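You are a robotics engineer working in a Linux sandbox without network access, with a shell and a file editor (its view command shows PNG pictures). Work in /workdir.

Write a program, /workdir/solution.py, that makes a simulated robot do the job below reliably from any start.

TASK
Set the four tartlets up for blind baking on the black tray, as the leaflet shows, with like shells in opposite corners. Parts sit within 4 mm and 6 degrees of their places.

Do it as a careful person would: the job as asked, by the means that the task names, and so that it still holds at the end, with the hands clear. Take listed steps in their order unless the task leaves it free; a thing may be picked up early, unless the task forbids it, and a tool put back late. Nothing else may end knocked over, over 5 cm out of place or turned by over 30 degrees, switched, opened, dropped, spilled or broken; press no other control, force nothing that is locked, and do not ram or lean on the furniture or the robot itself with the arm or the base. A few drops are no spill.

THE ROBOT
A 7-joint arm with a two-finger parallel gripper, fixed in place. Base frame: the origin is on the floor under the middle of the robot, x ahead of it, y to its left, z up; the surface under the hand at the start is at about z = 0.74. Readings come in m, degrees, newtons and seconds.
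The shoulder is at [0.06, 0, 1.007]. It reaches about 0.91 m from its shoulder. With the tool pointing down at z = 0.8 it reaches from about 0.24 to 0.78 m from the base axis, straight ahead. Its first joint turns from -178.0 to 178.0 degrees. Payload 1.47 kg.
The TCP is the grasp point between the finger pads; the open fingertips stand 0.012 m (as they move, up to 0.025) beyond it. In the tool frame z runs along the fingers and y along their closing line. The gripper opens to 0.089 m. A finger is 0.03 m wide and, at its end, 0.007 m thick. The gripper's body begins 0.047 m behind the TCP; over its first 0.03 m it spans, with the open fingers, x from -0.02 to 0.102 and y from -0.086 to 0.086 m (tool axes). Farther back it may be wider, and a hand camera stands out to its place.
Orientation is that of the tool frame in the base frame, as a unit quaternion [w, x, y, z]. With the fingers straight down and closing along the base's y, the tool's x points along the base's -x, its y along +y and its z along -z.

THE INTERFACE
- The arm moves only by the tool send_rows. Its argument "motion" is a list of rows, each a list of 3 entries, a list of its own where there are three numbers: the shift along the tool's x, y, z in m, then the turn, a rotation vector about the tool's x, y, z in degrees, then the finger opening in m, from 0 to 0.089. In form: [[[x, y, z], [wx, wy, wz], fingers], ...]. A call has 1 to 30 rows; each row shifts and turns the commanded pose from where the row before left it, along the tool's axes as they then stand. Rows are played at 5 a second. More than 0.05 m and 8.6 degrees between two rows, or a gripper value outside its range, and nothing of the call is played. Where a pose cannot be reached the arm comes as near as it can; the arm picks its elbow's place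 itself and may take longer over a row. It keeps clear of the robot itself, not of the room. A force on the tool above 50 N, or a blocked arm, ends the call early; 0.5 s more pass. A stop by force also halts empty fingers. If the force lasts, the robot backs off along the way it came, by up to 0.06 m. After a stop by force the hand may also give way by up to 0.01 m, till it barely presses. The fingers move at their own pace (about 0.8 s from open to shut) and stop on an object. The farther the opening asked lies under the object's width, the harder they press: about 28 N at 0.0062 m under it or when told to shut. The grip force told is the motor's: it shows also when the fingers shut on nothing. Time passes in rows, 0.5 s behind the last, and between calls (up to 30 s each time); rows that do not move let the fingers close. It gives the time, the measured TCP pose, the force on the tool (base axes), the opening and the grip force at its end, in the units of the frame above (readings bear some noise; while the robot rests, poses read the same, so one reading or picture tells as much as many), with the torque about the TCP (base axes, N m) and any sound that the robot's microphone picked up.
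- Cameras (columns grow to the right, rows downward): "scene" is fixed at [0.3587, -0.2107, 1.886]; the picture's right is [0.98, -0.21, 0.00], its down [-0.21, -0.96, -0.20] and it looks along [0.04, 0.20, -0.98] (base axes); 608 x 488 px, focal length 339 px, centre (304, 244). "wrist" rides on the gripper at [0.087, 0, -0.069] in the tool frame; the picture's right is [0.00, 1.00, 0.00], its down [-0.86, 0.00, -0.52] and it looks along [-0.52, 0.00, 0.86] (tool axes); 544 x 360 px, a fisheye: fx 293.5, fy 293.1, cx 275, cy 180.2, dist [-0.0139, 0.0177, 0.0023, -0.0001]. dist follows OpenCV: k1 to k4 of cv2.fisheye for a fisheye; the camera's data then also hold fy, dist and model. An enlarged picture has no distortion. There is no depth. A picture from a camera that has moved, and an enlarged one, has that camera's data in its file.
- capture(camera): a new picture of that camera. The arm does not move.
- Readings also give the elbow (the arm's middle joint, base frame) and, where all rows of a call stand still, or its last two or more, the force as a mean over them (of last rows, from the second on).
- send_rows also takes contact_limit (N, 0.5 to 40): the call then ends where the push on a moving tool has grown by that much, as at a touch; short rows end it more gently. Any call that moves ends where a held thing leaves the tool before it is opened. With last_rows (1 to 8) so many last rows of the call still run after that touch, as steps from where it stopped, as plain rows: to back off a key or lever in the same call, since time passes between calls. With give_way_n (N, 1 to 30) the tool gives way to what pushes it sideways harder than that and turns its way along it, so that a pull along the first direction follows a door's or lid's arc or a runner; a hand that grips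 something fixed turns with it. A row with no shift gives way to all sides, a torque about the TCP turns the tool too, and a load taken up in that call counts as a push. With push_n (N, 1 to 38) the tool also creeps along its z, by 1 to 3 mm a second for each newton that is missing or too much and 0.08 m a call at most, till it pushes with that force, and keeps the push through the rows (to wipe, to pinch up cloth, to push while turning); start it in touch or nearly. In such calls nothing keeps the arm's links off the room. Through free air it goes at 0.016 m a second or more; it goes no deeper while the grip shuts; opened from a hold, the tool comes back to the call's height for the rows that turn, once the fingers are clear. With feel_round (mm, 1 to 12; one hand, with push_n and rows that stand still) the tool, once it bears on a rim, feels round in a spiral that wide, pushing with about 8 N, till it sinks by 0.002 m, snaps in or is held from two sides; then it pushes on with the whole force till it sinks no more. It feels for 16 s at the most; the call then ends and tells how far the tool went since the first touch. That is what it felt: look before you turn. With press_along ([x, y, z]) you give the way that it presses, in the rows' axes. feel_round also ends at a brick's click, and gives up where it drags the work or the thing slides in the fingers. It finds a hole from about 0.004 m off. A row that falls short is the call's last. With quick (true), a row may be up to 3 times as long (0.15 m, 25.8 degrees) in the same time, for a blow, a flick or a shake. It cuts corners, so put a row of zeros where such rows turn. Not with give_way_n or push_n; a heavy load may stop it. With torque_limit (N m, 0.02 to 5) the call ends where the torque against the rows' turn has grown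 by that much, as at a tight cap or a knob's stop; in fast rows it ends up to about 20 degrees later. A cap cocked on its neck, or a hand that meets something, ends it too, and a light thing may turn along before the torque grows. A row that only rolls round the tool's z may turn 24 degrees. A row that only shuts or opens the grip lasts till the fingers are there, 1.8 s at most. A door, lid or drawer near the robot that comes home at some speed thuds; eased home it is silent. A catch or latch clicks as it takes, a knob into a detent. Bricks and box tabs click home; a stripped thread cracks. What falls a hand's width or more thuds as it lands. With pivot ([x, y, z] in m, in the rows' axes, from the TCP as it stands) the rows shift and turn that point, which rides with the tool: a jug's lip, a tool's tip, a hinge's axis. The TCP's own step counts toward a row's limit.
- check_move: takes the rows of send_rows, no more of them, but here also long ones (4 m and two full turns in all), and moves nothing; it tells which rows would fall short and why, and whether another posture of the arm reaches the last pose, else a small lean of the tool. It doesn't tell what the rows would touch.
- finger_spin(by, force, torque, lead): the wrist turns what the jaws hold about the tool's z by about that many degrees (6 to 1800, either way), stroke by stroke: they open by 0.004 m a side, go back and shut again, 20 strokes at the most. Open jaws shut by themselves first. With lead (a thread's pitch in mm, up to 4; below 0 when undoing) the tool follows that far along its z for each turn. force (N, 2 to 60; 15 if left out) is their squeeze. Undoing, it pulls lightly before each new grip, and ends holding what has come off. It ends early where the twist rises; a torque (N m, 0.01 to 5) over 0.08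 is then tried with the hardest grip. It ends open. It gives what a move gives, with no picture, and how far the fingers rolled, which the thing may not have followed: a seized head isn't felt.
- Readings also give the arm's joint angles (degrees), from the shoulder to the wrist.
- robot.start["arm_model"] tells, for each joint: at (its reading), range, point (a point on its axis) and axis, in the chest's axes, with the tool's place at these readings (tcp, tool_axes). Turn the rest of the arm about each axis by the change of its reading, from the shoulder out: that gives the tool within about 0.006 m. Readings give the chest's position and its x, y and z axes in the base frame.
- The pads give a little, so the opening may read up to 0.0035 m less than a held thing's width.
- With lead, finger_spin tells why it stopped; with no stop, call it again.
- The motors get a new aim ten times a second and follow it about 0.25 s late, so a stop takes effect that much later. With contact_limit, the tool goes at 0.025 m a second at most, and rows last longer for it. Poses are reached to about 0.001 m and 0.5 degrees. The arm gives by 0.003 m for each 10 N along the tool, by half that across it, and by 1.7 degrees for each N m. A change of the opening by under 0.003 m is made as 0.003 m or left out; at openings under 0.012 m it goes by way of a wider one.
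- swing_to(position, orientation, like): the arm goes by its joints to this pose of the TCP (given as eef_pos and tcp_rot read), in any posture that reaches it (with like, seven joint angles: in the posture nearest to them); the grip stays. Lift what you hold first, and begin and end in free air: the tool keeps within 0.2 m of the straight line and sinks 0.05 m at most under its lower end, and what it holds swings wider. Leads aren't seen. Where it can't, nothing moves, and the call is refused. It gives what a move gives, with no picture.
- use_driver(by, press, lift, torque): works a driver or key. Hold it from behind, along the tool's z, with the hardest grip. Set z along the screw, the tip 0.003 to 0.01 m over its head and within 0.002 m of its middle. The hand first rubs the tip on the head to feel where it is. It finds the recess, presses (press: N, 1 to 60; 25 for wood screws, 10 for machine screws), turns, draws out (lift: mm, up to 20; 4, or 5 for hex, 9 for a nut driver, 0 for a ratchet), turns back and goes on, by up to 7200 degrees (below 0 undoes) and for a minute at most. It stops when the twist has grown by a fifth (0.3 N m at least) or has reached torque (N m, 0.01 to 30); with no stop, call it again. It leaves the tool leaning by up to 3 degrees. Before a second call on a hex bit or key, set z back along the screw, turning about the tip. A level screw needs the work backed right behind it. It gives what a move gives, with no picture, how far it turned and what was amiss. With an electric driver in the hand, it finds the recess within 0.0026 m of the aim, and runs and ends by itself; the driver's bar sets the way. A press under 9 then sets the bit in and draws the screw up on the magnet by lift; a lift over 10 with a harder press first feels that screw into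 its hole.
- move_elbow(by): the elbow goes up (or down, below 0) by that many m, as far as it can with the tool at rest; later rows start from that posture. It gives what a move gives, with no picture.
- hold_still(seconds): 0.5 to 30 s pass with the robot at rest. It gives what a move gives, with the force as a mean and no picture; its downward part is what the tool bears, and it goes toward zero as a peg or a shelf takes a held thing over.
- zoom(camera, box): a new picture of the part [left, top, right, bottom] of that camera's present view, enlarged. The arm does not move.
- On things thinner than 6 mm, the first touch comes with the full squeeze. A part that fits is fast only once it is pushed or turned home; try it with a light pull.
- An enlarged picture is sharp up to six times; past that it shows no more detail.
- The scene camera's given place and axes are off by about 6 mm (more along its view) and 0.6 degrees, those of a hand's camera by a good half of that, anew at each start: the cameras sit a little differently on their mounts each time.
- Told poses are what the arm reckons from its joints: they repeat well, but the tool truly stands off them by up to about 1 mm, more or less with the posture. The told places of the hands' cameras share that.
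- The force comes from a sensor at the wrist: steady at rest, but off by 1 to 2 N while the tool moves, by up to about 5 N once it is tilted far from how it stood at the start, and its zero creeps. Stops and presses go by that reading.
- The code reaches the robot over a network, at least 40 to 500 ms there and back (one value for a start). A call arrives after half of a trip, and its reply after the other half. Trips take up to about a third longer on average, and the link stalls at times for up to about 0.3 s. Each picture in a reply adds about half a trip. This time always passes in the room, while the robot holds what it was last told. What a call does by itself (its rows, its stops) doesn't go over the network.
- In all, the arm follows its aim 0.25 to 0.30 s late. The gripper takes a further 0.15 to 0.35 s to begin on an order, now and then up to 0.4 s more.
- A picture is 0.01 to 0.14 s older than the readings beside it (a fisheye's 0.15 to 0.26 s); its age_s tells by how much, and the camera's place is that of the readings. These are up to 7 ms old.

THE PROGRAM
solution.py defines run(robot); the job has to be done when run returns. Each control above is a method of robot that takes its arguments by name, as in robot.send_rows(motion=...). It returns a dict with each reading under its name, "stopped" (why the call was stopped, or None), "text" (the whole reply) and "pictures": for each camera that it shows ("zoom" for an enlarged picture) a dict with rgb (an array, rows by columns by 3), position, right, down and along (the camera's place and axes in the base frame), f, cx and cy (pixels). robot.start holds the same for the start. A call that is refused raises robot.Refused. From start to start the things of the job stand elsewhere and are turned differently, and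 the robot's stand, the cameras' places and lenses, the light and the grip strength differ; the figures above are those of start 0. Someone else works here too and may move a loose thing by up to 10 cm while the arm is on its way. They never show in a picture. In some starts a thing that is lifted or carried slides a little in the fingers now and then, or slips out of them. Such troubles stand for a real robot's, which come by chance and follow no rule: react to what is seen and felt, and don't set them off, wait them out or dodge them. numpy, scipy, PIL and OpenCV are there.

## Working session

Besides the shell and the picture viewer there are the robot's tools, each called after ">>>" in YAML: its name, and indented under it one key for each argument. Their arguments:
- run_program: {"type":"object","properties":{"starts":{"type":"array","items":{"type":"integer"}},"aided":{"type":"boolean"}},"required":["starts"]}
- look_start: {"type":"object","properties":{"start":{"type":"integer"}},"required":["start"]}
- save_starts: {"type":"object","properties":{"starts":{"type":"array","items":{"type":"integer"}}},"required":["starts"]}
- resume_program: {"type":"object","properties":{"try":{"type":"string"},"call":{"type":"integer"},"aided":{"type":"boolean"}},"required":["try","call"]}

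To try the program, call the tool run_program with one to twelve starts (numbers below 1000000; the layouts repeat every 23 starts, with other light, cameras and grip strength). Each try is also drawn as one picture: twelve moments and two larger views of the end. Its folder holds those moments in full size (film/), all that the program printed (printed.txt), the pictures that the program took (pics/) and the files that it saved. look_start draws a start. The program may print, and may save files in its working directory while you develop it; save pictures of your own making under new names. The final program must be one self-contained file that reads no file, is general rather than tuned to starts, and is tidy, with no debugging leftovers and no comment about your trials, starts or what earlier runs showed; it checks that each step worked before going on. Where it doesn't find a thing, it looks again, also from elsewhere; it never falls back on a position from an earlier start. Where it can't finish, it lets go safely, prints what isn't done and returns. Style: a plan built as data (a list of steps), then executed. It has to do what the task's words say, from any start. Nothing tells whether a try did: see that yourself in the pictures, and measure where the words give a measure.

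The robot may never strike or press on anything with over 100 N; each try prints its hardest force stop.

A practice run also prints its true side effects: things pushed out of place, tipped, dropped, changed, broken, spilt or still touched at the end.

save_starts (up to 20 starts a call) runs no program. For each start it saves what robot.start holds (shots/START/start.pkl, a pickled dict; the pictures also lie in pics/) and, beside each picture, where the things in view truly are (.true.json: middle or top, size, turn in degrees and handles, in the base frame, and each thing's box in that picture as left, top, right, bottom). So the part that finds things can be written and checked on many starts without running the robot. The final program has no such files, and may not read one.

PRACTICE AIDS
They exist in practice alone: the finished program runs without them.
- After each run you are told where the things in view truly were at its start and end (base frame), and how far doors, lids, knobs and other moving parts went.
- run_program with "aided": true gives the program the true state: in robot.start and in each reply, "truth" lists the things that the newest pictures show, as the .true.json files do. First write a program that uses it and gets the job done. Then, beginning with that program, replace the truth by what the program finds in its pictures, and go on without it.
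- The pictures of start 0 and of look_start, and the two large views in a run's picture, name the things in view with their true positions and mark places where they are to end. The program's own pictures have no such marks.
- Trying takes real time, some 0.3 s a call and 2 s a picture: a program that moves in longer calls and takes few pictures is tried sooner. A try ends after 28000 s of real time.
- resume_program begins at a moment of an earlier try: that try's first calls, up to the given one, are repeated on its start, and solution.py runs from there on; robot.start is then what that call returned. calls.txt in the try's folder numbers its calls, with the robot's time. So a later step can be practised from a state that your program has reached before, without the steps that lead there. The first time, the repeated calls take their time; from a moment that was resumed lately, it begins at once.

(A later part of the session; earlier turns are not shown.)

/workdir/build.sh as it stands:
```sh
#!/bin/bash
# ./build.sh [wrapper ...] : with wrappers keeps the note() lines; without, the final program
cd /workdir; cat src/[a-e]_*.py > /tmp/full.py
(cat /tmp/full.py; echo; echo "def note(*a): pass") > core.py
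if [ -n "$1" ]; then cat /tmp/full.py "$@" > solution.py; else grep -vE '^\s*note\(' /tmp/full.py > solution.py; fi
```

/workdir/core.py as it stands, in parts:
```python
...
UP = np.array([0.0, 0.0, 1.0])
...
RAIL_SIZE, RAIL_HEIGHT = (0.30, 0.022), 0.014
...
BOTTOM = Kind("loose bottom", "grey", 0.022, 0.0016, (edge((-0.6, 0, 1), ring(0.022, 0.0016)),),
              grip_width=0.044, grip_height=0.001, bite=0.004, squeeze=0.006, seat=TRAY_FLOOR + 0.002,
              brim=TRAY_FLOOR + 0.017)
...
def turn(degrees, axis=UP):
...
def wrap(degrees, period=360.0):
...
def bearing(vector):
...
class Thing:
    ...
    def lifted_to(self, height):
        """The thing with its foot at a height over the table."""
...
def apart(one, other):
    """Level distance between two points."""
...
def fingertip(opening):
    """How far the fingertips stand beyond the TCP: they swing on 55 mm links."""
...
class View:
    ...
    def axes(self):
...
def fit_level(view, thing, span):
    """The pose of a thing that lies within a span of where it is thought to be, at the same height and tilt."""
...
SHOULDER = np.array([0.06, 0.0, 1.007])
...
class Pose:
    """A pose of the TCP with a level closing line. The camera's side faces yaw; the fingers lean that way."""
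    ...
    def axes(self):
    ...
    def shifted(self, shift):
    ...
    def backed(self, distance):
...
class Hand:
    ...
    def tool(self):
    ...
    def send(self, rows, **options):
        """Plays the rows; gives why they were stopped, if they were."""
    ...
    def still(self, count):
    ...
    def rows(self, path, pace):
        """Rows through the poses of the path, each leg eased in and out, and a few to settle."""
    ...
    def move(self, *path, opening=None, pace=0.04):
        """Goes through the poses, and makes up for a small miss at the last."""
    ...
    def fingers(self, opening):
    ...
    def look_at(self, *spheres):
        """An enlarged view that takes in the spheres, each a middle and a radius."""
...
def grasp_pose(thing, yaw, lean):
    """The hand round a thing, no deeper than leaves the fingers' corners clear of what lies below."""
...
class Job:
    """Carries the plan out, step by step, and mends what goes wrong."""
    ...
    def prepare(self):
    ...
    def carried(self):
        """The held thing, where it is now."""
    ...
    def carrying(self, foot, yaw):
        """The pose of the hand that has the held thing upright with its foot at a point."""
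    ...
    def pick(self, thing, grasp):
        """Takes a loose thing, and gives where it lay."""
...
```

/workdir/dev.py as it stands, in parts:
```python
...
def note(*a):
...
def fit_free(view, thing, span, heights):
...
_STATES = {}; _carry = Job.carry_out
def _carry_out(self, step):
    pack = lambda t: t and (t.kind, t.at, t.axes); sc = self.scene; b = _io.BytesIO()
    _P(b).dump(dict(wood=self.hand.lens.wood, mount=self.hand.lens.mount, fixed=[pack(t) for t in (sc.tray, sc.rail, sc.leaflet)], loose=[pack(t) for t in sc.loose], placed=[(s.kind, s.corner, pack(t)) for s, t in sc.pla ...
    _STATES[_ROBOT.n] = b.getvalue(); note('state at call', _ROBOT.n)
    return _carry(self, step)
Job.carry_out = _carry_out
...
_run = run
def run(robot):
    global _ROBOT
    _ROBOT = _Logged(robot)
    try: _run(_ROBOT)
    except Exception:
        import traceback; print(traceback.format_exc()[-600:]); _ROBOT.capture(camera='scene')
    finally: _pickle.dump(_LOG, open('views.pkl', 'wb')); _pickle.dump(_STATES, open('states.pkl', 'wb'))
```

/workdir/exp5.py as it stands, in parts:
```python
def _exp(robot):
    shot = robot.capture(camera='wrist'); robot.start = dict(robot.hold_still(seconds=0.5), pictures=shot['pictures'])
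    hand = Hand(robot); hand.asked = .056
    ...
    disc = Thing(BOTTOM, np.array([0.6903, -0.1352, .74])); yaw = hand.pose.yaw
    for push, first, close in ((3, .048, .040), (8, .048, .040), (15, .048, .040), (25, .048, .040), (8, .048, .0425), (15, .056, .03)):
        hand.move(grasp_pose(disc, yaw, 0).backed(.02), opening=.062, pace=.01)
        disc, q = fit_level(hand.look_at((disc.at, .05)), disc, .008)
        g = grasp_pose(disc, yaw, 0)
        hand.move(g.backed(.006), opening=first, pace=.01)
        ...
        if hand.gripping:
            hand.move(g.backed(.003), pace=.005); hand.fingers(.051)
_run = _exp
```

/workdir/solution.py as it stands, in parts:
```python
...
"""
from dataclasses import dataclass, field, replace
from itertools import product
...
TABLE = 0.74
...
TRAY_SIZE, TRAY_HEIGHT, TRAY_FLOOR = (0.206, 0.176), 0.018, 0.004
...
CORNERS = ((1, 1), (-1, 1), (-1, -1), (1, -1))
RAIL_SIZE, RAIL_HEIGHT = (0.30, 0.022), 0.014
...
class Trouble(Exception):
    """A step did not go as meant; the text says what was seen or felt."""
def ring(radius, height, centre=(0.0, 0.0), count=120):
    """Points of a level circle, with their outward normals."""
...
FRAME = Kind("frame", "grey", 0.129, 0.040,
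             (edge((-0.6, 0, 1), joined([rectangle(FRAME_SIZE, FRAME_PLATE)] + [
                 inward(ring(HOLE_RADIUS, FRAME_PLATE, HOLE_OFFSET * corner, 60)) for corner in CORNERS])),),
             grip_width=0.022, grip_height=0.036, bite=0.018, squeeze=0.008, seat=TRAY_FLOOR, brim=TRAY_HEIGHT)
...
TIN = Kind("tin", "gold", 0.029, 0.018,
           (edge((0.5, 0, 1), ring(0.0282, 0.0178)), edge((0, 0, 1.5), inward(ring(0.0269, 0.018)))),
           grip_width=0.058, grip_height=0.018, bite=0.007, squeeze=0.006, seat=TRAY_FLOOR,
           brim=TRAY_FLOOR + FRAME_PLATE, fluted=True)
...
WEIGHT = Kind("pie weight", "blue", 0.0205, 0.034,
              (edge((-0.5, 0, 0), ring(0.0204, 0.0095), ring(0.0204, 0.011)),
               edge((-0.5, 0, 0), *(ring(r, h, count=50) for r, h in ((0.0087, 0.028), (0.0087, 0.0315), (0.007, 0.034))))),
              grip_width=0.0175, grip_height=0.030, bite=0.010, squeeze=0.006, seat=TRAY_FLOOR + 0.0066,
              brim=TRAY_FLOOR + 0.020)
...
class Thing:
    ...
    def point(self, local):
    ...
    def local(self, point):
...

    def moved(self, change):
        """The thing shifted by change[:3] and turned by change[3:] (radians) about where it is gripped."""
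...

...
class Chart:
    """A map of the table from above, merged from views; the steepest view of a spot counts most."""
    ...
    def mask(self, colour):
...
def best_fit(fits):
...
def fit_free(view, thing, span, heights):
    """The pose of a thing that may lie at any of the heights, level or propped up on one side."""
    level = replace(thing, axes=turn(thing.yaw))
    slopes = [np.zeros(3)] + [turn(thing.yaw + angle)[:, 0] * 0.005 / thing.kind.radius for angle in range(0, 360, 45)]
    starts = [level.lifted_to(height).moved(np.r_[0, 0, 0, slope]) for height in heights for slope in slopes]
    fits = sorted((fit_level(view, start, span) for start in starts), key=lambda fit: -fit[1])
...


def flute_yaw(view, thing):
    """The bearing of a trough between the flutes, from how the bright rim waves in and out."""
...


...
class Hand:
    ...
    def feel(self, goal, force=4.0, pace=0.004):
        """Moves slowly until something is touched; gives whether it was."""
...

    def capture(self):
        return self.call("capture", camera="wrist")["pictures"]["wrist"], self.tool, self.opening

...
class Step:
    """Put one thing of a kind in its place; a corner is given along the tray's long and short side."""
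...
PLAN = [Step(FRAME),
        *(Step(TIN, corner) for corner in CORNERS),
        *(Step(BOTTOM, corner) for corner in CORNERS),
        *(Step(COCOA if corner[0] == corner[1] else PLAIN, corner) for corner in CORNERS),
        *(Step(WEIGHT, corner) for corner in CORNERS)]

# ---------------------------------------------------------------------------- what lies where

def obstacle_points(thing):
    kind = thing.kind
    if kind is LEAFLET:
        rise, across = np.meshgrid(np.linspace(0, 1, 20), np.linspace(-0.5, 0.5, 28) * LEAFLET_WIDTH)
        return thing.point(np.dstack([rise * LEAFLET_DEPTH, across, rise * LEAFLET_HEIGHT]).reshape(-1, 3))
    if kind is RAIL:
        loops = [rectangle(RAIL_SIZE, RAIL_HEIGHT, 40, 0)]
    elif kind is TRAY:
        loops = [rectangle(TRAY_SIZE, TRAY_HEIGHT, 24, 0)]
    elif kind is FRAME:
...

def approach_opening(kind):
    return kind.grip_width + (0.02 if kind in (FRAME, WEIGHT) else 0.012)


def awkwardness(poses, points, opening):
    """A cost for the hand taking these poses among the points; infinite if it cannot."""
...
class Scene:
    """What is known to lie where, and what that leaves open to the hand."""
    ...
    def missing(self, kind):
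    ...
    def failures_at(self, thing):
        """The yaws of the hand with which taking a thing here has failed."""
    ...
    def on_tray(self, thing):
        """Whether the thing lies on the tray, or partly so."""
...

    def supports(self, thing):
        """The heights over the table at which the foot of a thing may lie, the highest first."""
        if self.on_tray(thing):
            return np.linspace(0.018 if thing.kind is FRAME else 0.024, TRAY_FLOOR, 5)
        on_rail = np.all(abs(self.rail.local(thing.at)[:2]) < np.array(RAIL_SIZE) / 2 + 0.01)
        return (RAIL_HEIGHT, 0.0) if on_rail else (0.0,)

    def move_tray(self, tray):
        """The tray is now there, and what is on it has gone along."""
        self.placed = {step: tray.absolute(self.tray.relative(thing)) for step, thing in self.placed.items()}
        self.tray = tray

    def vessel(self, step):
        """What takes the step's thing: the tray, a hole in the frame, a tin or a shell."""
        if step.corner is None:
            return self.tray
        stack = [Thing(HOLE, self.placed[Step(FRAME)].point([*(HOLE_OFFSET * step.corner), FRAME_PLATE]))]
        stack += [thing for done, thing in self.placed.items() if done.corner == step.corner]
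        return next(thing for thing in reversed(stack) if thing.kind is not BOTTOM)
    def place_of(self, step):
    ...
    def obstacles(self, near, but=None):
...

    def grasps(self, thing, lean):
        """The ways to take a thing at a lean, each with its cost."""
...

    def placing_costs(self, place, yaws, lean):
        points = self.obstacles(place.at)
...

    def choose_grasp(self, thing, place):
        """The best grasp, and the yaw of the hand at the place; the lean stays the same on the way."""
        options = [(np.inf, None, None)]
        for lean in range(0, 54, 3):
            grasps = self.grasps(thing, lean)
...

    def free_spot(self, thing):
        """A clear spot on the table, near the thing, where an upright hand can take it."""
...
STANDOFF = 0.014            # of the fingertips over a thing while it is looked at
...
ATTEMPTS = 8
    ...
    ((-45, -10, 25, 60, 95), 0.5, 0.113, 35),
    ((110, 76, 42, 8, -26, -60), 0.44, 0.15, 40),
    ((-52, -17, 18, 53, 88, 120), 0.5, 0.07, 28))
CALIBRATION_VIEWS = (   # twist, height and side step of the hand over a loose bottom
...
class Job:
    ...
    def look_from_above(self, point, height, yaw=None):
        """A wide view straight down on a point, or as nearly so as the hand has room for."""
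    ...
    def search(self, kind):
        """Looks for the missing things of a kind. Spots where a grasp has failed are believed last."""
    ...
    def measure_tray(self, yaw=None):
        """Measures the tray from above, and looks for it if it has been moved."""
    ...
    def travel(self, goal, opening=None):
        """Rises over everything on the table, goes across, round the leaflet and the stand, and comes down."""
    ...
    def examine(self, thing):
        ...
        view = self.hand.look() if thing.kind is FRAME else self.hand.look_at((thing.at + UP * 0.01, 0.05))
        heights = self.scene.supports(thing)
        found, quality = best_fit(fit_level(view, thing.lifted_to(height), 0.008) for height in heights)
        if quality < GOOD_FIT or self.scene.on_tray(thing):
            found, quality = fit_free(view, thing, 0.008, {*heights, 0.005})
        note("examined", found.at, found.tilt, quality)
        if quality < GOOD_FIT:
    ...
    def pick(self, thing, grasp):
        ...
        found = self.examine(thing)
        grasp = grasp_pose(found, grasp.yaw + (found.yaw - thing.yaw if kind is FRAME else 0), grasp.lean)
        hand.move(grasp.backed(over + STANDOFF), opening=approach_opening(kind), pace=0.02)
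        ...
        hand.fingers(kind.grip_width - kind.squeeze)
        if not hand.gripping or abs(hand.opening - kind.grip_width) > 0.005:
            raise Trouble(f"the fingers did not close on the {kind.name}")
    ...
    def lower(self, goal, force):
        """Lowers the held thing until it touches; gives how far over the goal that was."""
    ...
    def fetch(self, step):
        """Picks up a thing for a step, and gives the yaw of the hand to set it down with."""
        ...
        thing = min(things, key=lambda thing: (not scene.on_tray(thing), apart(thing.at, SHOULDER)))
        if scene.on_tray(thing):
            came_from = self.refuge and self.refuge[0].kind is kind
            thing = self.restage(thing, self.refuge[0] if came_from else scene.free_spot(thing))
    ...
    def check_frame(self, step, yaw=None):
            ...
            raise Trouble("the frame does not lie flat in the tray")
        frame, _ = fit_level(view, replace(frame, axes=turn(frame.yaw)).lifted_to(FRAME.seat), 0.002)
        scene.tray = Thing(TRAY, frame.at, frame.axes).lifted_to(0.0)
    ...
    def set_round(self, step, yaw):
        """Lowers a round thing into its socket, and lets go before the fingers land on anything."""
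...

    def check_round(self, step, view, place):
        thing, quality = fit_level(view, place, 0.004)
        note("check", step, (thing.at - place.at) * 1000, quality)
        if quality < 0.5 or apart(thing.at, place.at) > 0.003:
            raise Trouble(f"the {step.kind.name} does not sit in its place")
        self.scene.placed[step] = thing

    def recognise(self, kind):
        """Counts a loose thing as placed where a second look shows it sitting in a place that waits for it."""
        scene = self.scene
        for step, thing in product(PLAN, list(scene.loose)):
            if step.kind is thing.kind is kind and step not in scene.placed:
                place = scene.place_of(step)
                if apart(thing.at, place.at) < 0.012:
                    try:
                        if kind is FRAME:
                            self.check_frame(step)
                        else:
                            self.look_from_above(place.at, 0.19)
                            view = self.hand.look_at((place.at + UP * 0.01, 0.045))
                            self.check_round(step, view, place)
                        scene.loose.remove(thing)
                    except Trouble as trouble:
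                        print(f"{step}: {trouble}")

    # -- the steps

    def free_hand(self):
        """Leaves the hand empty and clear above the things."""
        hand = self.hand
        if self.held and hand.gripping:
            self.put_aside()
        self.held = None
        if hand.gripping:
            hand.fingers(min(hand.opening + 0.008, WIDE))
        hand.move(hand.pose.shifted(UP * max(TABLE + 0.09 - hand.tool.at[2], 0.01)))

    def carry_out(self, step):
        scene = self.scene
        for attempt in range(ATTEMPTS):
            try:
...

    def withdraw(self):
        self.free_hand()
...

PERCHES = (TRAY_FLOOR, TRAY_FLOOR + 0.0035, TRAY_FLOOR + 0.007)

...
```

```bash
cd /workdir && python3 - <<'E'
s=open('exp5.py').read()
a=s.index('    for push'); b=s.index('_run = _exp')
s=s[:a]+'''    for push, lean, close, off in ((3, 12, .040, 0), (3, 30, .040, 0), (8, 30, .040, 0), (3, -20, .040, 0), (3, 45, .040, 0), (1, 20, .040, 0), (3, 20, .030, .008)):
        hand.move(grasp_pose(disc, yaw, 0).backed(.03), opening=.062, pace=.02)
        disc, q = fit_level(hand.look_at((disc.at, .05)), disc, .008)
        p = Pose(disc.at + off * turn(yaw)[:, 0], yaw, lean).backed(fingertip(.046))
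        g = p.shifted(p.axes[:, 0] * .015 * np.sign(lean))
        hand.move(g.shifted(UP * .015), g.shifted(UP * .003), opening=.048, pace=.02)
        hand.send(hand.still(6), push_n=push); a = hand.reading
        hand.asked = close; s = hand.send(hand.still(8), push_n=push); b = hand.reading
        s2 = hand.send(hand.rows([g.shifted(UP * .02)], .004)); c = hand.reading
        print(push, lean, np.round(disc.at, 4), round(q, 2), round(g.at[2], 4), [(r['eef_pos'][2], r['ft_force'][2], r['opening'], r['gripper_force']) for r in (a, b, c)], s and s[:40], s2 and s2[:40])
        if hand.gripping:
            hand.move(g.shifted(UP * .003), pace=.005); hand.fingers(.051)
        hand.move(g.shifted(UP * .03))
'''+s[b:]
open('exp5.py','w').write(s)
E
./build.sh dev.py exp5.py
```

```text
(no output)
```

>>> resume_program:
  try: "017_start23"
  call: 39
  aided: true

```text
start 23: the program ran to its end; ended at 198 s after 62 calls; force stops 0; side effects: none; picture: runs/019_start23/film.png
truly, at the start (base frame, m): baking tray middle [0.599, 0.057, 0.749], turned -86.0 degrees; tin frame middle [0.664, 0.392, 0.76], turned -160.0 degrees; fluted tin middle [0.427, 0.19, 0.749], turned -101.0 degrees; fluted tin middle [0.452, 0.306, 0.749], turned -19.0 degrees; fluted tin middle [0.46, 0.526, 0.749], turned -111.0 degrees; fluted tin middle [0.427, 0.093, 0.749], turned -97.0 degrees; loose bottom middle [0.456, -0.043, 0.755], turned -89.0 degrees; loose bottom middle [0.457, -0.119, 0.755], turned -89.0 degrees; loose bottom middle [0.457, -0.195, 0.755], turned -89.0 degrees; loose bottom middle [0.458, -0.271, 0.755], turned -89.0 degrees; plain tartlet shell middle [0.594, -0.157, 0.749], turned -87.0 degrees; cocoa tartlet shell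 middle [0.559, -0.34, 0.749], turned -88.0 degrees; cocoa tartlet shell middle [0.555, -0.456, 0.749], turned -133.0 degrees; plain tartlet shell middle [0.45, -0.369, 0.749], turned 80.0 degrees; pie weight middle [0.746, -0.06, 0.757], turned -103.0 degrees; pie weight middle [0.535, -0.252, 0.757], turned -86.0 degrees
truly, at the end (base frame, m): baking tray middle [0.599, 0.057, 0.749], turned -86.0 degrees; tin frame middle [0.664, 0.392, 0.76], turned -160.0 degrees; fluted tin middle [0.427, 0.19, 0.749], turned -101.0 degrees; fluted tin middle [0.452, 0.306, 0.749], turned -19.0 degrees; fluted tin middle [0.46, 0.526, 0.749], turned -111.0 degrees; fluted tin middle [0.427, 0.093, 0.749], turned -97.0 degrees; loose bottom middle [0.674, -0.134, 0.741], turned -23.0 degrees; loose bottom middle [0.457, -0.119, 0.755], turned -89.0 degrees; plain tartlet shell middle [0.594, -0.157, 0.749], turned -87.0 degrees; cocoa tartlet shell middle [0.559, -0.34, 0.749], turned -88.0 degrees; cocoa tartlet shell middle [0.555, -0.456, 0.749], turned -133.0 degrees; plain tartlet shell middle [0.45, -0.369, 0.749], turned 80.0 degrees; pie weight middle [0.746, -0.06, 0.757], turned -103.0 degrees; pie weight middle [0.678, -0.228, 0.757], turned 34.0 degrees; pie weight middle [0.664, -0.325, 0.757], turned -65.0 degrees; wooden rest middle [0.457, -0.158, 0.747], turned -89.0 degrees
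3 12 [ 0.6906 -0.1351  0.74  ] 1.0 0.7658 [(0.7662, 2.9, 0.0479, 0.3), (0.7668, 3.0, 0.0437, 15.8), (0.7827, 0.0, 0.0437, 16.2)] None None
3 30 [ 0.6893 -0.1348  0.74  ] 1.0 0.7676 [(0.7677, 3.0, 0.0483, 0.4), (0.7684, 3.1, 0.0437, 17.1), (0.785, 0.0, 0.0437, 16.5)] None None
8 30 [ 0.6874 -0.134   0.74  ] 1.0 0.7676 [(0.7678, 7.9, 0.0479, 1.1), (0.7686, 7.9, 0.043, 16.0), (0.7701, 0.7, 0.0399, 0.1)] None stopped in row 2: the held thing left th
3 -20 [ 0.6876 -0.1369  0.74  ] 1.0 0.7669 [(0.7671, 4.0, 0.0479, 0.1), (0.7681, 3.7, 0.0437, 15.4), (0.7856, 0.1, 0.0437, 15.2)] None None
3 45 [ 0.6869 -0.1363  0.74  ] 1.0 0.767 [(0.7671, 1.9, 0.0483, 0.6), (0.7679, 4.0, 0.0437, 16.3), (0.7851, 0.1, 0.0437, 16.5)] None None
1 20 [ 0.6822 -0.1354  0.74  ] 1.0 0.7669 [(0.7678, 0.4, 0.0476, 0.0), (0.768, 0.6, 0.043, 18.0), (0.7861, 0.2, 0.043, 18.9)] None None
3 20 [ 0.6814 -0.1352  0.74  ] 1.0 0.7669 [(0.7672, 3.5, 0.0479, 0.5), (0.7687, 3.1, 0.0301, 0.5), (0.7845, 0.2, 0.0301, 0.0)] None None
```

```bash
cd /workdir && grep "IN " runs/019_start23/trace.txt | cut -c1-90 | head -20
cat > exp4.py <<'E'

def _exp(robot):
    job = Job(robot); job.prepare(); hand, sc = job.hand, job.scene
    disc = min((t for t in sc.loose if t.kind is BOTTOM), key=lambda t: apart(t.at, SHOULDER))
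    res = {}; home = disc.lifted_to(RAIL_HEIGHT); yaw = bearing(disc.at - SHOULDER); yaw += wrap(sc.rail.yaw - yaw, 180)
    V = dict(A=(.006, [.051]), B=(.006, [.085]), C=(.002, [.051]), D=(.006, [.0425, .051]), E=(.006, [.046]), F=(.006, [.045]), G=(.002, [.0455]))
    try:
      for n in range(57):
        name = list(V)[n % len(V)]; squeeze, opens = V[name]
        object.__setattr__(BOTTOM, 'squeeze', squeeze)
        grasp = grasp_pose(disc, yaw, 0)
        found = job.pick(disc, grasp)
        if n: res.setdefault(last, []).append(((found.at - at) @ axes)[:2] * 1000)
        else: home = found
        goal = job.carrying(home.at + UP * .02, yaw)
        hand.move(goal, pace=.01)
        at, axes, last = job.carried.at, hand.tool.axes, name; job.held = None
        for o in opens: hand.fingers(o)
        disc = replace(home); sc.loose.append(disc)
    finally:
      for k, r in res.items(): print(k, np.round(np.array(r).T, 1).tolist())
_run = _exp
E
./build.sh dev.py exp4.py
```

```text
7 _exp send_rows 8 IN loose bot [-16   0  23] tilt0 t90.5 p[0.7013, -0.1372, 0.7668] F[0.8
8 _exp send_rows 10 IN loose bot [-16   1  23] tilt0 t93.2 p[0.6998, -0.1367, 0.7827] F[0.
9 move send_rows 7 IN loose bot [-16  -1  23] tilt0 t95.3 p[0.7002, -0.1376, 0.7702] F[0.1
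16 _exp send_rows 8 IN loose bot [-17   0  22] tilt0 t107.7 p[0.6935, -0.1352, 0.7684] F[0
17 _exp send_rows 10 IN loose bot [-17  -1  23] tilt0 t110.4 p[0.6901, -0.1352, 0.785] F[-
18 move send_rows 7 IN loose bot [-17   0  22] tilt0 t112.5 p[0.6912, -0.1345, 0.7705] F[0
25 _exp send_rows 8 IN loose bot [-18   0  21] tilt0 t125.1 p[0.6938, -0.1346, 0.7686] F[-
32 _exp send_rows 8 IN loose bot [15  0 24] tilt0 t137.6 p[0.6804, -0.1358, 0.7681] F[-0.1
33 _exp send_rows 10 IN loose bot [16  0 24] tilt0 t140.3 p[0.6805, -0.1349, 0.7856] F[0.1
34 move send_rows 8 IN loose bot [15  0 23] tilt0 t142.8 p[0.6812, -0.1354, 0.7698] F[0.1,
42 _exp send_rows 8 IN loose bot [-18   0  20] tilt0 t157.9 p[0.6854, -0.1357, 0.7679] F[-
43 _exp send_rows 10 IN loose bot [-18   0  21] tilt0 t160.6 p[0.6809, -0.1353, 0.7851] F[
44 move send_rows 7 IN loose bot [-17   0  21] tilt0 t162.7 p[0.6805, -0.1353, 0.7698] F[0
51 _exp send_rows 8 IN loose bot [-15   0  23] tilt0 t176.0 p[0.6895, -0.1367, 0.768] F[0.
52 _exp send_rows 10 IN loose bot [-15   0  23] tilt0 t178.7 p[0.6884, -0.1364, 0.7861] F[
53 move send_rows 8 IN loose bot [-15   1  23] tilt1 t181.0 p[0.6882, -0.1365, 0.7709] F[0
```

>>> run_program:
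  starts: [23]

```text
start 23: the program ran to its end; ended at 744 s after 438 calls; force stops 0; side effects: none; picture: runs/020_start23/film.png
truly, at the start (base frame, m): baking tray middle [0.599, 0.057, 0.749], turned -86.0 degrees; tin frame middle [0.664, 0.392, 0.76], turned -160.0 degrees; fluted tin middle [0.427, 0.19, 0.749], turned -101.0 degrees; fluted tin middle [0.452, 0.306, 0.749], turned -19.0 degrees; fluted tin middle [0.46, 0.526, 0.749], turned -111.0 degrees; fluted tin middle [0.427, 0.093, 0.749], turned -97.0 degrees; loose bottom middle [0.456, -0.043, 0.755], turned -89.0 degrees; loose bottom middle [0.457, -0.119, 0.755], turned -89.0 degrees; loose bottom middle [0.457, -0.195, 0.755], turned -89.0 degrees; loose bottom middle [0.458, -0.271, 0.755], turned -89.0 degrees; plain tartlet shell middle [0.594, -0.157, 0.749], turned -87.0 degrees; cocoa tartlet shell middle [0.559, -0.34, 0.749], turned -88.0 degrees; cocoa tartlet shell middle [0.555, -0.456, 0.749], turned -133.0 degrees; plain tartlet shell middle [0.45, -0.369, 0.749], turned 80.0 degrees; pie weight middle [0.746, -0.06, 0.757], turned -103.0 degrees; pie weight middle [0.535, -0.252, 0.757], turned -86.0 degrees
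truly, at the end (base frame, m): baking tray middle [0.599, 0.057, 0.749], turned -86.0 degrees; tin frame middle [0.664, 0.392, 0.76], turned -160.0 degrees; fluted tin middle [0.427, 0.19, 0.749], turned -101.0 degrees; fluted tin middle [0.452, 0.306, 0.749], turned -19.0 degrees; fluted tin middle [0.46, 0.526, 0.749], turned -111.0 degrees; fluted tin middle [0.427, 0.093, 0.749], turned -97.0 degrees; loose bottom middle [0.454, -0.043, 0.755], turned -98.0 degrees; loose bottom middle [0.457, -0.119, 0.755], turned -90.0 degrees; loose bottom middle [0.457, -0.195, 0.755], turned -90.0 degrees; loose bottom middle [0.458, -0.271, 0.755], turned -90.0 degrees; plain tartlet shell middle [0.594, -0.157, 0.749], turned -87.0 degrees; cocoa tartlet shell middle [0.559, -0.34, 0.749], turned -88.0 degrees; cocoa tartlet shell middle [0.555, -0.456, 0.749], turned -133.0 degrees; plain tartlet shell middle [0.45, -0.369, 0.749], turned 80.0 degrees; pie weight middle [0.746, -0.06, 0.757], turned -103.0 degrees; pie weight middle [0.535, -0.252, 0.757], turned -86.0 degrees
A [[-0.1, -0.2, 0.1, -0.1, 0.2, -0.3, -0.8, 0.2], [-1.4, -1.3, -2.8, -1.0, -3.1, 3.0, -0.8, 3.9]]
B [[-0.2, -0.2, 0.9, -0.1, -0.0, 0.1, 0.3, 0.1], [0.5, -0.4, -0.5, -0.7, -0.2, -2.2, -0.4, -0.6]]
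C [[0.1, -0.2, -0.1, -0.4, 0.1, -0.2, 0.1, -0.0], [-1.3, -4.0, -3.4, -0.9, 2.2, -0.7, 2.2, 0.1]]
D [[0.1, -0.3, 0.5, -0.3, 0.6, 0.4, -0.4, 0.1], [1.2, -1.4, -0.8, 0.1, 3.5, 0.2, 2.9, 1.2]]
E [[0.4, -0.0, -0.4, 0.1, 0.3, -0.5, 0.1, -0.6], [-0.5, -0.8, -0.1, -1.8, 3.7, -0.7, 0.2, -0.7]]
F [[-0.3, 0.1, 0.5, -0.1, 1.0, 0.2, -0.4, 0.4], [-0.5, 0.0, 0.3, 0.3, 0.1, -0.7, -2.0, 0.9]]
G [[-0.0, 0.1, -0.3, -0.0, 0.1, 0.4, 0.3, -0.2], [-0.0, -1.2, -0.3, -0.1, -0.2, 1.0, -1.3, -0.6]]
```

```bash
cd /workdir
sed -i 's/    V = dict(.*/    V = dict(B=(.006, [.088]), H=(.02, [.088]), I=(.002, [.088]), G=(.002, [.0455]), J=(.002, [.045]), K=(.006, [.0447]))/; s/range(57)/range(67)/' exp4.py && ./build.sh dev.py exp4.py
```

```text
(no output)
```

>>> run_program:
  starts: [46,24]

```text
start 46: the program ran to its end; ended at 135 s after 68 calls; force stops 0; side effects: none; picture: runs/021_start46/film.png
truly, at the start (base frame, m): baking tray middle [0.599, 0.057, 0.749], turned -86.0 degrees; tin frame middle [0.664, 0.392, 0.76], turned -160.0 degrees; fluted tin middle [0.427, 0.19, 0.749], turned -101.0 degrees; fluted tin middle [0.452, 0.306, 0.749], turned -19.0 degrees; fluted tin middle [0.46, 0.526, 0.749], turned -111.0 degrees; fluted tin middle [0.427, 0.093, 0.749], turned -97.0 degrees; loose bottom middle [0.456, -0.043, 0.755], turned -89.0 degrees; loose bottom middle [0.457, -0.119, 0.755], turned -89.0 degrees; loose bottom middle [0.457, -0.195, 0.755], turned -89.0 degrees; loose bottom middle [0.458, -0.271, 0.755], turned -89.0 degrees; plain tartlet shell middle [0.594, -0.157, 0.749], turned -87.0 degrees; cocoa tartlet shell middle [0.559, -0.34, 0.749], turned -88.0 degrees; cocoa tartlet shell middle [0.555, -0.456, 0.749],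 turned -133.0 degrees; plain tartlet shell middle [0.45, -0.369, 0.749], turned 80.0 degrees; pie weight middle [0.746, -0.06, 0.757], turned -103.0 degrees; pie weight middle [0.535, -0.252, 0.757], turned -86.0 degrees
truly, at the end (base frame, m): baking tray middle [0.599, 0.057, 0.749], turned -86.0 degrees; tin frame middle [0.664, 0.392, 0.76], turned -160.0 degrees; fluted tin middle [0.427, 0.19, 0.749], turned -101.0 degrees; fluted tin middle [0.452, 0.306, 0.749], turned -19.0 degrees; fluted tin middle [0.46, 0.526, 0.749], turned -111.0 degrees; fluted tin middle [0.427, 0.093, 0.749], turned -97.0 degrees; loose bottom middle [0.432, -0.043, 0.749], turned -94.0 degrees; loose bottom middle [0.457, -0.119, 0.755], turned -89.0 degrees; loose bottom middle [0.457, -0.195, 0.755], turned -89.0 degrees; loose bottom middle [0.458, -0.271, 0.755], turned -89.0 degrees; plain tartlet shell middle [0.594, -0.157, 0.749], turned -87.0 degrees; cocoa tartlet shell middle [0.559, -0.34, 0.749], turned -88.0 degrees; cocoa tartlet shell middle [0.555, -0.456, 0.749], turned -133.0 degrees; plain tartlet shell middle [0.45, -0.369, 0.749], turned 80.0 degrees; pie weight middle [0.746, -0.06, 0.757], turned -103.0 degrees; pie weight middle [0.535, -0.252, 0.757], turned -86.0 degrees
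B [[0.2], [-0.3]]
H [[-0.4], [-0.7]]
I [[0.1], [-1.5]]
G [[-0.1], [0.3]]
Traceback (most recent call last):
  File "solution.py", line 1319, in run
    try: _run(_ROBOT)
         ~~~~^^^^^^^^
  File "solution.py", line 1334, in _exp
    found = job.pick(disc, grasp)
  File "solution.py", line 1029, in pick
    found = self.examine(thing)
  File "solution.py", line 1016, in examine
    raise Trouble(f"the {thing.kind.name} is not where it was seen")
<run_path>.Trouble: the loose bottom is not where it was seen

start 24: the program ran to its end; ended at 687 s after 368 calls; force stops 0; side effects: none; picture: runs/021_start24/film.png
truly, at the start (base frame, m): baking tray middle [0.571, 0.082, 0.749], turned -90.0 degrees; tin frame middle [0.62, 0.368, 0.76], turned 146.0 degrees; fluted tin middle [0.394, 0.364, 0.749], turned 133.0 degrees; fluted tin middle [0.409, 0.237, 0.749], turned -50.0 degrees; fluted tin middle [0.405, 0.525, 0.749], turned 142.0 degrees; fluted tin middle [0.419, 0.111, 0.749], turned 150.0 degrees; loose bottom middle [0.373, -0.115, 0.755], turned -79.0 degrees; loose bottom middle [0.388, -0.19, 0.755], turned -79.0 degrees; loose bottom middle [0.402, -0.265, 0.755], turned -79.0 degrees; loose bottom middle [0.416, -0.339, 0.755], turned -79.0 degrees; plain tartlet shell middle [0.397, 0.008, 0.749], turned 143.0 degrees; cocoa tartlet shell middle [0.521, -0.188, 0.749], turned 171.0 degrees; cocoa tartlet shell middle [0.496, -0.314, 0.749], turned -99.0 degrees; plain tartlet shell middle [0.633, -0.251, 0.749], turned 85.0 degrees; pie weight middle [0.477, -0.098, 0.757], turned 78.0 degrees; pie weight middle [0.621, -0.135, 0.757], turned 35.0 degrees
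truly, at the end (base frame, m): baking tray middle [0.571, 0.082, 0.749], turned -90.0 degrees; tin frame middle [0.62, 0.368, 0.76], turned 146.0 degrees; fluted tin middle [0.394, 0.364, 0.749], turned 133.0 degrees; fluted tin middle [0.409, 0.237, 0.749], turned -50.0 degrees; fluted tin middle [0.405, 0.525, 0.749], turned 142.0 degrees; fluted tin middle [0.419, 0.111, 0.749], turned 150.0 degrees; loose bottom middle [0.351, -0.12, 0.75], turned -92.0 degrees; loose bottom middle [0.388, -0.19, 0.755], turned -79.0 degrees; loose bottom middle [0.402, -0.265, 0.755], turned -79.0 degrees; loose bottom middle [0.416, -0.34, 0.755], turned -79.0 degrees; plain tartlet shell middle [0.397, 0.008, 0.749], turned 143.0 degrees; cocoa tartlet shell middle [0.521, -0.188, 0.749], turned 171.0 degrees; cocoa tartlet shell middle [0.496, -0.314, 0.749], turned -99.0 degrees; plain tartlet shell middle [0.633, -0.251, 0.749], turned 85.0 degrees; pie weight middle [0.477, -0.098, 0.757], turned 78.0 degrees; pie weight middle [0.621, -0.135, 0.757], turned 35.0 degrees
B [[-0.3, 0.2, 0.1, 0.0, -0.0, 1.1, -0.2, -0.1], [3.5, 1.3, 4.0, -2.6, 0.3, -3.0, -2.7, 1.1]]
H [[0.2, -0.6, -0.3, 0.1, 0.1, -0.1, -0.2, 0.2], [3.6, 0.3, 2.2, 0.9, -1.8, 2.1, 2.3, 0.2]]
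I [[0.1, 0.3, -0.0, 0.0, 0.1, 0.1, 0.3, -0.3], [0.2, 2.3, 1.5, -2.3, -0.1, 2.2, 2.4, -1.6]]
G [[-0.1, 0.2, 0.5, 0.2, -0.2, 0.3, -0.2, 0.0], [3.5, 1.0, 3.1, -1.8, -1.3, 4.5, 0.8, -2.4]]
J [[-0.1, -0.1, -0.1, 0.3, 0.1, -0.3, 0.2, 0.4], [0.2, 0.9, 1.1, -0.8, 3.2, -1.5, 0.3, 0.5]]
K [[-0.0, 0.5, -0.3, -0.6, 0.1, 0.2, -0.3], [-2.7, 5.4, -2.8, -2.1, 0.3, -1.3, -2.8]]
Traceback (most recent call last):
  File "solution.py", line 1319, in run
    try: _run(_ROBOT)
         ~~~~^^^^^^^^
  File "solution.py", line 1334, in _exp
    found = job.pick(disc, grasp)
  File "solution.py", line 1029, in pick
    found = self.examine(thing)
  File "solution.py", line 1016, in examine
    raise Trouble(f"the {thing.kind.name} is not where it was seen")
<run_path>.Trouble: the loose bottom is not where it was seen
```

```bash
cd /workdir
cat t11.py; timeout 550 python3 t11.py 2>&1 | tail -40
```

```text
import ds, show, core as C, numpy as np, collections, sys, time
res=collections.defaultdict(list)
S=list(ds.samples('009* 010_start5[12467] 010_start4* 012_start5[35]','seated'))
for name,e,k,t,x in S:
    v=show.view_of(e); l,ql=C.fit_level(v,t,.004); f,qf=C.fit_free(v,t,.005,(t.kind.seat,t.kind.seat+.004))
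    res[k].append((ql,qf-ql,f.tilt,(f.at[2]-t.at[2])*1000,x['tilt']))
for k,r in res.items():
    r=np.array(r); print(k,len(r),'\n  ql',np.round(np.percentile(r[:,0],[0,10,50,100]),2),'gain',np.round(np.percentile(r[:,1],[0,50,90,100]),2),'tilt',np.round(np.percentile(r[:,2],[50,90,100]),1),'dz',np.round(np.percentile(r[:,3],[0,10,50,90,100]),1),'true tilt max',r[:,4].max())
    print('  worst',np.round(r[np.argsort(-r[:,2])[:4]],2).tolist())
TIN 68 
  ql [0.65 0.84 0.94 1.  ] gain [-0.02  0.01  0.08  0.16] tilt [0.7 2.2 5.1] dz [-1.4 -0.9 -0.4  1.6  2.6] true tilt max 0.0
  worst [[0.77, 0.05, 5.11, -0.89, 0.0], [0.8, 0.12, 3.25, 1.72, 0.0], [0.85, 0.03, 3.2, -0.21, 0.0], [0.77, 0.04, 2.88, 0.34, 0.0]]
BOTTOM 44 
  ql [0.57 0.82 0.92 1.  ] gain [-0.02  0.01  0.06  0.42] tilt [ 1.2  4.  13.6] dz [-1.2 -1.   0.1  3.6  5.4] true tilt max 13.0
  worst [[0.57, 0.42, 13.6, 3.76, 13.0], [0.85, 0.04, 5.07, 5.26, 0.0], [0.74, 0.12, 4.71, 3.97, 0.0], [0.91, 0.0, 4.27, 3.74, 0.0]]
COCOA 22 
  ql [0.7  0.72 0.74 0.81] gain [0.   0.09 0.11 0.13] tilt [4.2 4.7 4.7] dz [1.3 2.  2.9 3.5 4. ] true tilt max 0.0
  worst [[0.72, 0.1, 4.71, 1.97, 0.0], [0.7, 0.11, 4.69, 2.88, 0.0], [0.74, 0.13, 4.66, 3.55, 0.0], [0.76, 0.1, 4.65, 3.42, 0.0]]
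PLAIN 22 
  ql [0.76 0.78 0.84 0.9 ] gain [-0.02  0.02  0.06  0.09] tilt [2.6 3.7 4.6] dz [0.1 0.3 0.9 1.9 2.1] true tilt max 0.0
  worst [[0.83, 0.02, 4.58, 0.85, 0.0], [0.78, 0.09, 4.45, 1.38, 0.0], [0.82, 0.06, 3.76, 0.94, 0.0], [0.85, 0.03, 3.59, 2.01, 0.0]]
WEIGHT 22 
  ql [0.72 0.76 0.82 0.88] gain [-0.01  0.03  0.08  0.12] tilt [1.7 4.4 8.3] dz [-4.6 -1.5  1.1  2.3  7.2] true tilt max 0.0
  worst [[0.83, 0.05, 8.27, 7.18, 0.0], [0.73, 0.08, 6.95, 0.34, 0.0], [0.72, 0.12, 4.46, -1.73, 0.0], [0.76, 0.08, 4.05, -1.45, 0.0]]
```

```bash
cd /workdir && grep -l TROUBLE runs/*/trace.txt | while read f; do echo $f; grep -E "TROUBLE" $f | cut -c1-110 | head -3; done
```

```text
runs/009_start0/trace.txt
   # TROUBLE the pie weight is not where it was seen
runs/009_start26/trace.txt
   # TROUBLE the plain shell is not where it was seen
runs/009_start52/trace.txt
   # TROUBLE the tray is out of sight
runs/010_start48/trace.txt
   # TROUBLE the cocoa shell is not where it was seen
   # TROUBLE the hand did not arrive: stopped in row 5: the held thing left the tool; the commanded pose is no
runs/010_start53/trace.txt
   # TROUBLE the tin is not where it was seen
runs/010_start55/trace.txt
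   # TROUBLE the hand did not arrive: out of reach
runs/012_start50/trace.txt
   # TROUBLE the loose bottom does not sit in its place
   # TROUBLE the loose bottom is not where it was seen
   # TROUBLE the thing has left the fingers
runs/012_start55/trace.txt
   # TROUBLE the plain shell is not where it was seen
runs/015_start23/trace.txt
   # TROUBLE the loose bottom is not where it was seen
   # TROUBLE the loose bottom is not where it was seen
   # TROUBLE swing_to was refused: it found no way there; nothing moved
```

```bash
cd /workdir && cp -r src tmp/src_v3 && python3 - <<'E'
import re
def sub(f, a, b):
    s = open(f).read(); assert s.count(a) == 1, (f, a[:60], s.count(a)); open(f, 'w').write(s.replace(a, b))
def between(f, a, b, new):
    s = open(f).read(); i = s.index(a); j = s.index(b, i) if b else len(s); open(f, 'w').write(s[:i] + new + s[j:])
A, B, C, D, E = (f'src/{n}.py' for n in ('a_model', 'b_sight', 'c_hand', 'd_scene', 'e_job'))
sub(A, 'from dataclasses import', 'from collections import Counter\nfrom dataclasses import')
sub(A, '''    def moved(self, change):''', '''    def levelled(self, height):
        return replace(self, axes=turn(self.yaw)).lifted_to(height)

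    def moved(self, change):''')
sub(B, '''    level = replace(thing, axes=turn(thing.yaw))
''', '')
sub(B, 'starts = [level.lifted_to(height)', 'starts = [thing.levelled(height)')
sub(B, '''def flute_yaw(''', '''def fit_resting(view, thing, span, heights):
    """The pose of a thing that lies level at one of the heights, unless it fits clearly better propped up."""
    level = best_fit(fit_level(view, thing.levelled(height), span) for height in heights)
    if level[1] > 0.8:
        return level
    propped = fit_free(view, thing, 0.008, np.arange(min(heights), max(heights) + 0.01, 0.0045))
    return propped if propped[1] > level[1] + 0.2 else level


def flute_yaw(''')
sub(C, '''    def capture(self):''', '''    def pinch(self, opening):
        """Sets the opening while the fingertips bear lightly on what lies below."""
        self.asked = float(opening)
        self.send(self.still(8), push_n=2)

    def capture(self):''')
sub(D, '''def approach_opening(''', '''def pinch_pose(thing, yaw, lean):
    """The leaning hand with the lower corners of its pads beside a thin thing; the fingers' ends would ride over it."""
    pose = Pose(thing.grip, yaw, lean).backed(fingertip(thing.kind.grip_width))
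    return pose.shifted(0.0135 * pose.axes[:, 0])


def approach_opening(''')
between(D, '    def supports(', '    def move_tray', '''    def supports(self, thing):
        """The heights over the table at which the foot of a thing may lie, the likeliest first."""
        if self.on_tray(thing):
            return np.linspace(0.018 if thing.kind is FRAME else 0.024, TRAY_FLOOR, 5)
        if np.all(abs(self.rail.local(thing.at)[:2]) < np.array(RAIL_SIZE) / 2 + 0.01):
            return RAIL_HEIGHT, 0.0
        return (0.0, RAIL_HEIGHT) if thing.kind is BOTTOM else (0.0,)

    def needs_pinch(self, thing):
        """Whether the thing is a loose bottom that no longer lies on the rail."""
        return thing.kind is BOTTOM and (self.on_tray(thing) or thing.tilt > PROPPED or thing.at[2] < TABLE + 0.008)

    def strays(self, step):
        """The loose things that lie at a step's place, and may already be in it."""
        place = self.place_of(step)
        return [thing for thing in self.loose if thing.kind is step.kind and apart(thing.at, place.at) < 0.012]

''')
between(D, '    def grasps(', '    def placing_costs', '''    def grasp(self, thing, yaw, lean):
        return (pinch_pose if self.needs_pinch(thing) else grasp_pose)(thing, yaw, lean)

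    def grasps(self, thing, lean):
        """The ways to take a thing at a lean, each with its cost. The closing line should lie in the thing's plane."""
        points, failures, options = self.obstacles(thing.at, thing), self.failures_at(thing), []
        for yaw in bearing(thing.at - SHOULDER) + np.arange(-130, 131, 10):
            pose = self.grasp(thing, yaw, lean)
            cost = awkwardness([pose, pose.backed(0.03), pose.shifted(UP * 0.06)], points, approach_opening(thing.kind))
            cost += 60 * abs(pose.axes[:, 1] @ thing.axes[:, 2])
            options.append((cost + 3 * sum(abs(wrap(yaw - failed)) < 45 for failed in failures), pose))
        return options

''')
sub(D, 'for lean in range(0, 54, 3):', 'for lean in range(15 if self.needs_pinch(thing) else 0, 54, 3):')
sub(D, '''# ---------------------------------------------------------------------------- what lies where

''', '''# ---------------------------------------------------------------------------- what lies where

PROPPED = 7     # the tilt from which a round thing does not count as level
PERCHES = (TRAY_FLOOR, TRAY_FLOOR + 0.0035, TRAY_FLOOR + 0.007)     # of the frame: in the tray, on one rim, on two


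def is_seated(frame):
    return frame.tilt < 1.3 and frame.at[2] < TABLE + TRAY_FLOOR + 0.0022


''')
sub(E, '((110, 76, 42, 8, -26, -60), 0.44, 0.15, 40),', '((100, 70, 40, 10, -20, -50), 0.44, 0.15, 40),')
sub(E, '((-52, -17, 18, 53, 88, 120), 0.5, 0.07, 28))', '((-48, -24, 0, 24, 48, 72, 96), 0.5, 0.07, 28))')
between(E, '        heights = self.scene.supports(thing)\n', '        note("examined"', '        found, quality = fit_resting(view, thing, 0.008, self.scene.supports(thing))\n')
between(E, '        grasp = grasp_pose(found', '        if not hand.gripping or abs', '''        if scene.needs_pinch(found) != scene.needs_pinch(thing) or found.tilt > thing.tilt + PROPPED:
            scene.failed_grasps.pop()
            scene.loose.append(found)
            raise Trouble(f"the {kind.name} lies otherwise than it seemed")
        grasp = scene.grasp(found, grasp.yaw + (found.yaw - thing.yaw if kind is FRAME else 0), grasp.lean)
        hand.move(grasp.backed(over + STANDOFF), opening=approach_opening(kind), pace=0.02)
        if hand.feel(grasp) and hand.tool.at[2] > grasp.at[2] + 0.002:
            raise Trouble(f"the fingers met something on the way to the {kind.name}")
        if scene.needs_pinch(found):
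            hand.pinch(kind.grip_width + 0.004)
            hand.pinch(kind.grip_width - 0.004)
        else:
            hand.fingers(kind.grip_width - kind.squeeze)
''')
sub(E, '''        if scene.on_tray(thing):
            came_from''', '''        if scene.on_tray(thing) or thing.tilt > PROPPED:
            came_from''')
sub(E, 'frame, _ = fit_level(view, replace(frame, axes=turn(frame.yaw)).lifted_to(FRAME.seat), 0.002)', 'frame, _ = fit_level(view, frame.levelled(FRAME.seat), 0.002)')
between(E, '    def check_round(', '    # -- the steps', '''    def check_round(self, step, view, place):
        """Counts a thing as placed if it sits level in its place, and as loose if it only lies near it."""
        scene, kind = self.scene, step.kind
        scene.placed.pop(step, None)
        scene.loose = [thing for thing in scene.loose if thing not in scene.strays(step)]
        thing, quality = fit_resting(view, place, 0.004, [kind.seat])
        note("check", step, (thing.at - place.at) * 1000, thing.tilt, quality)
        if quality < 0.5:
            if kind is BOTTOM and Chart([view], place.at, 0.01, 0.001, kind.seat).mask("black").mean() < 0.5:
                scene.loose.append(place)       # something covers the hole of the tin
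            raise Trouble(f"the {kind.name} is not to be made out in its place")
        if thing.tilt > PROPPED or apart(thing.at, place.at) > 0.003 or thing.at[2] > place.at[2] + 0.004:
            scene.loose.append(thing)
            raise Trouble(f"the {kind.name} does not sit in its place")
        scene.placed[step] = thing

    def check_again(self, step):
        """Checks a step from straight above."""
        if step.kind is FRAME:
            self.check_frame(step)
            self.scene.loose = [thing for thing in self.scene.loose if thing.kind is not FRAME]
        else:
            place = self.scene.place_of(step)
            self.look_from_above(place.at, 0.19)
            self.check_round(step, self.hand.look_at((place.at + UP * 0.01, 0.045)), place)

    def free_bottom(self, step):
        """Levels a loose bottom that is wedged in its tin: the tin goes down over the frame's knob and up again."""
        hand, scene, tin_step = self.hand, self.scene, Step(TIN, step.corner)
        knob, tin = scene.placed[Step(FRAME)].point(UP * FRAME.height), scene.placed[tin_step]
        grasp, _ = scene.choose_grasp(tin, tin)
        self.refuge = scene.free_spot(tin), grasp.yaw
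        scene.loose.append(scene.placed.pop(tin_step))
        self.pick(tin, grasp)
        self.travel(self.carrying(knob + UP * 0.016, grasp.yaw))
        low = self.carrying(knob - UP * 0.013, grasp.yaw)
        self.lower(low, 3)
        hand.move(*(low.shifted(0.0028 * way) for way in ring(1, 0, count=8)[1][[*range(8), 0]]), low)
        hand.move(low.shifted(UP * 0.016), pace=0.002)
        self.set_round(tin_step, grasp.yaw)
        self.check_again(step)

''')
between(E, '    def carry_out(', '    def withdraw', '''    def carry_out(self, step, after_trouble):
        scene = self.scene
        if after_trouble:
            self.free_hand()
        if scene.missing(step.kind):
            self.search(step.kind)
        if after_trouble and scene.placed:
            self.measure_tray()
        if scene.strays(step):
            try:
                return self.check_again(step)
            except Trouble as trouble:
                print(f"{step}: {trouble}")
        if step.kind is BOTTOM and scene.strays(step):
            return self.free_bottom(step)
        yaw = self.fetch(step)
        return (self.set_frame if step.kind is FRAME else self.set_round)(step, yaw)

    def undone(self):
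        return [step for step in PLAN if not self.scene or step not in self.scene.placed]

    def work(self):
        """Does the first step that is not done, till none is left and a last look finds all four tartlets whole."""
        troubles, after_trouble = Counter(), False
        while True:
            step = next(iter(self.undone()), None)
            note("STEP", step)
            try:
                if step is None:
                    for step in PLAN[-len(CORNERS):]:
                        self.check_again(step)
                    return
                self.carry_out(step, after_trouble)
                after_trouble = False
            except Trouble as trouble:
                print(f"{step}: {trouble}")
                note("TROUBLE", trouble)
                troubles[step] += 1
                after_trouble = True
                if troubles[step] == ATTEMPTS:
                    raise Trouble(f"{step} failed {ATTEMPTS} times") from trouble

''')
between(E, 'PERCHES = (', None, '''def run(robot):
    job = Job(robot)
    try:
        job.prepare()
        job.work()
    except Trouble as trouble:
        print(f"stopping: {trouble}")
    if job.scene:
        try:
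            job.withdraw()
        except Trouble as trouble:
            print(f"the hand could not withdraw: {trouble}")
    print("not done: " + "; ".join(map(str, job.undone())) if job.undone() else "the four tartlets are set up")
''')
sub('dev.py', 'def _carry_out(self, step):', 'def _carry_out(self, step, after):')
sub('dev.py', 'return _carry(self, step)', 'return _carry(self, step, after)')
E
cat > exp6.py <<'E'

# fault injection: drop every disc off-centre on its first try so that it wedges
_sight = Job.sight_socket; _N = Counter(); _check = Job.check_round
def _sight_socket(self, view, step):
    place = _sight(self, view, step); self._true_place = place
    if step.kind is BOTTOM:
        _N[step] += 1; a = 70 * sum(_N.values()) + self.hand.pose.yaw
        return replace(place, at=place.at + turn(a)[:, 1] * 0.0035)
    return place
Job.sight_socket = _sight_socket
def _check_round(self, step, view, place):
    if _sys._getframe(1).f_code.co_name == 'set_round': place = self._true_place
    if step.kind is BOTTOM and _ROBOT.truth:
        x = min((x for x in _ROBOT.truth if 'loose' in x['name']), key=lambda x: apart(x['centre'], place.at)); print('T', x['centre'][2], x['tilt'], end='; ')
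    return _check(self, step, view, place)
Job.check_round = _check_round
del PLAN[9:]
Scene.missing = lambda self, kind: {FRAME: 1, TIN: 4, BOTTOM: 4}.get(kind, 4 if kind is WEIGHT else 2) - sum(t.kind is kind for t in self.parts)
E
./build.sh dev.py exp6.py; python3 -c "import ast;ast.parse(open('solution.py').read())"
```

```text
(no output)
```

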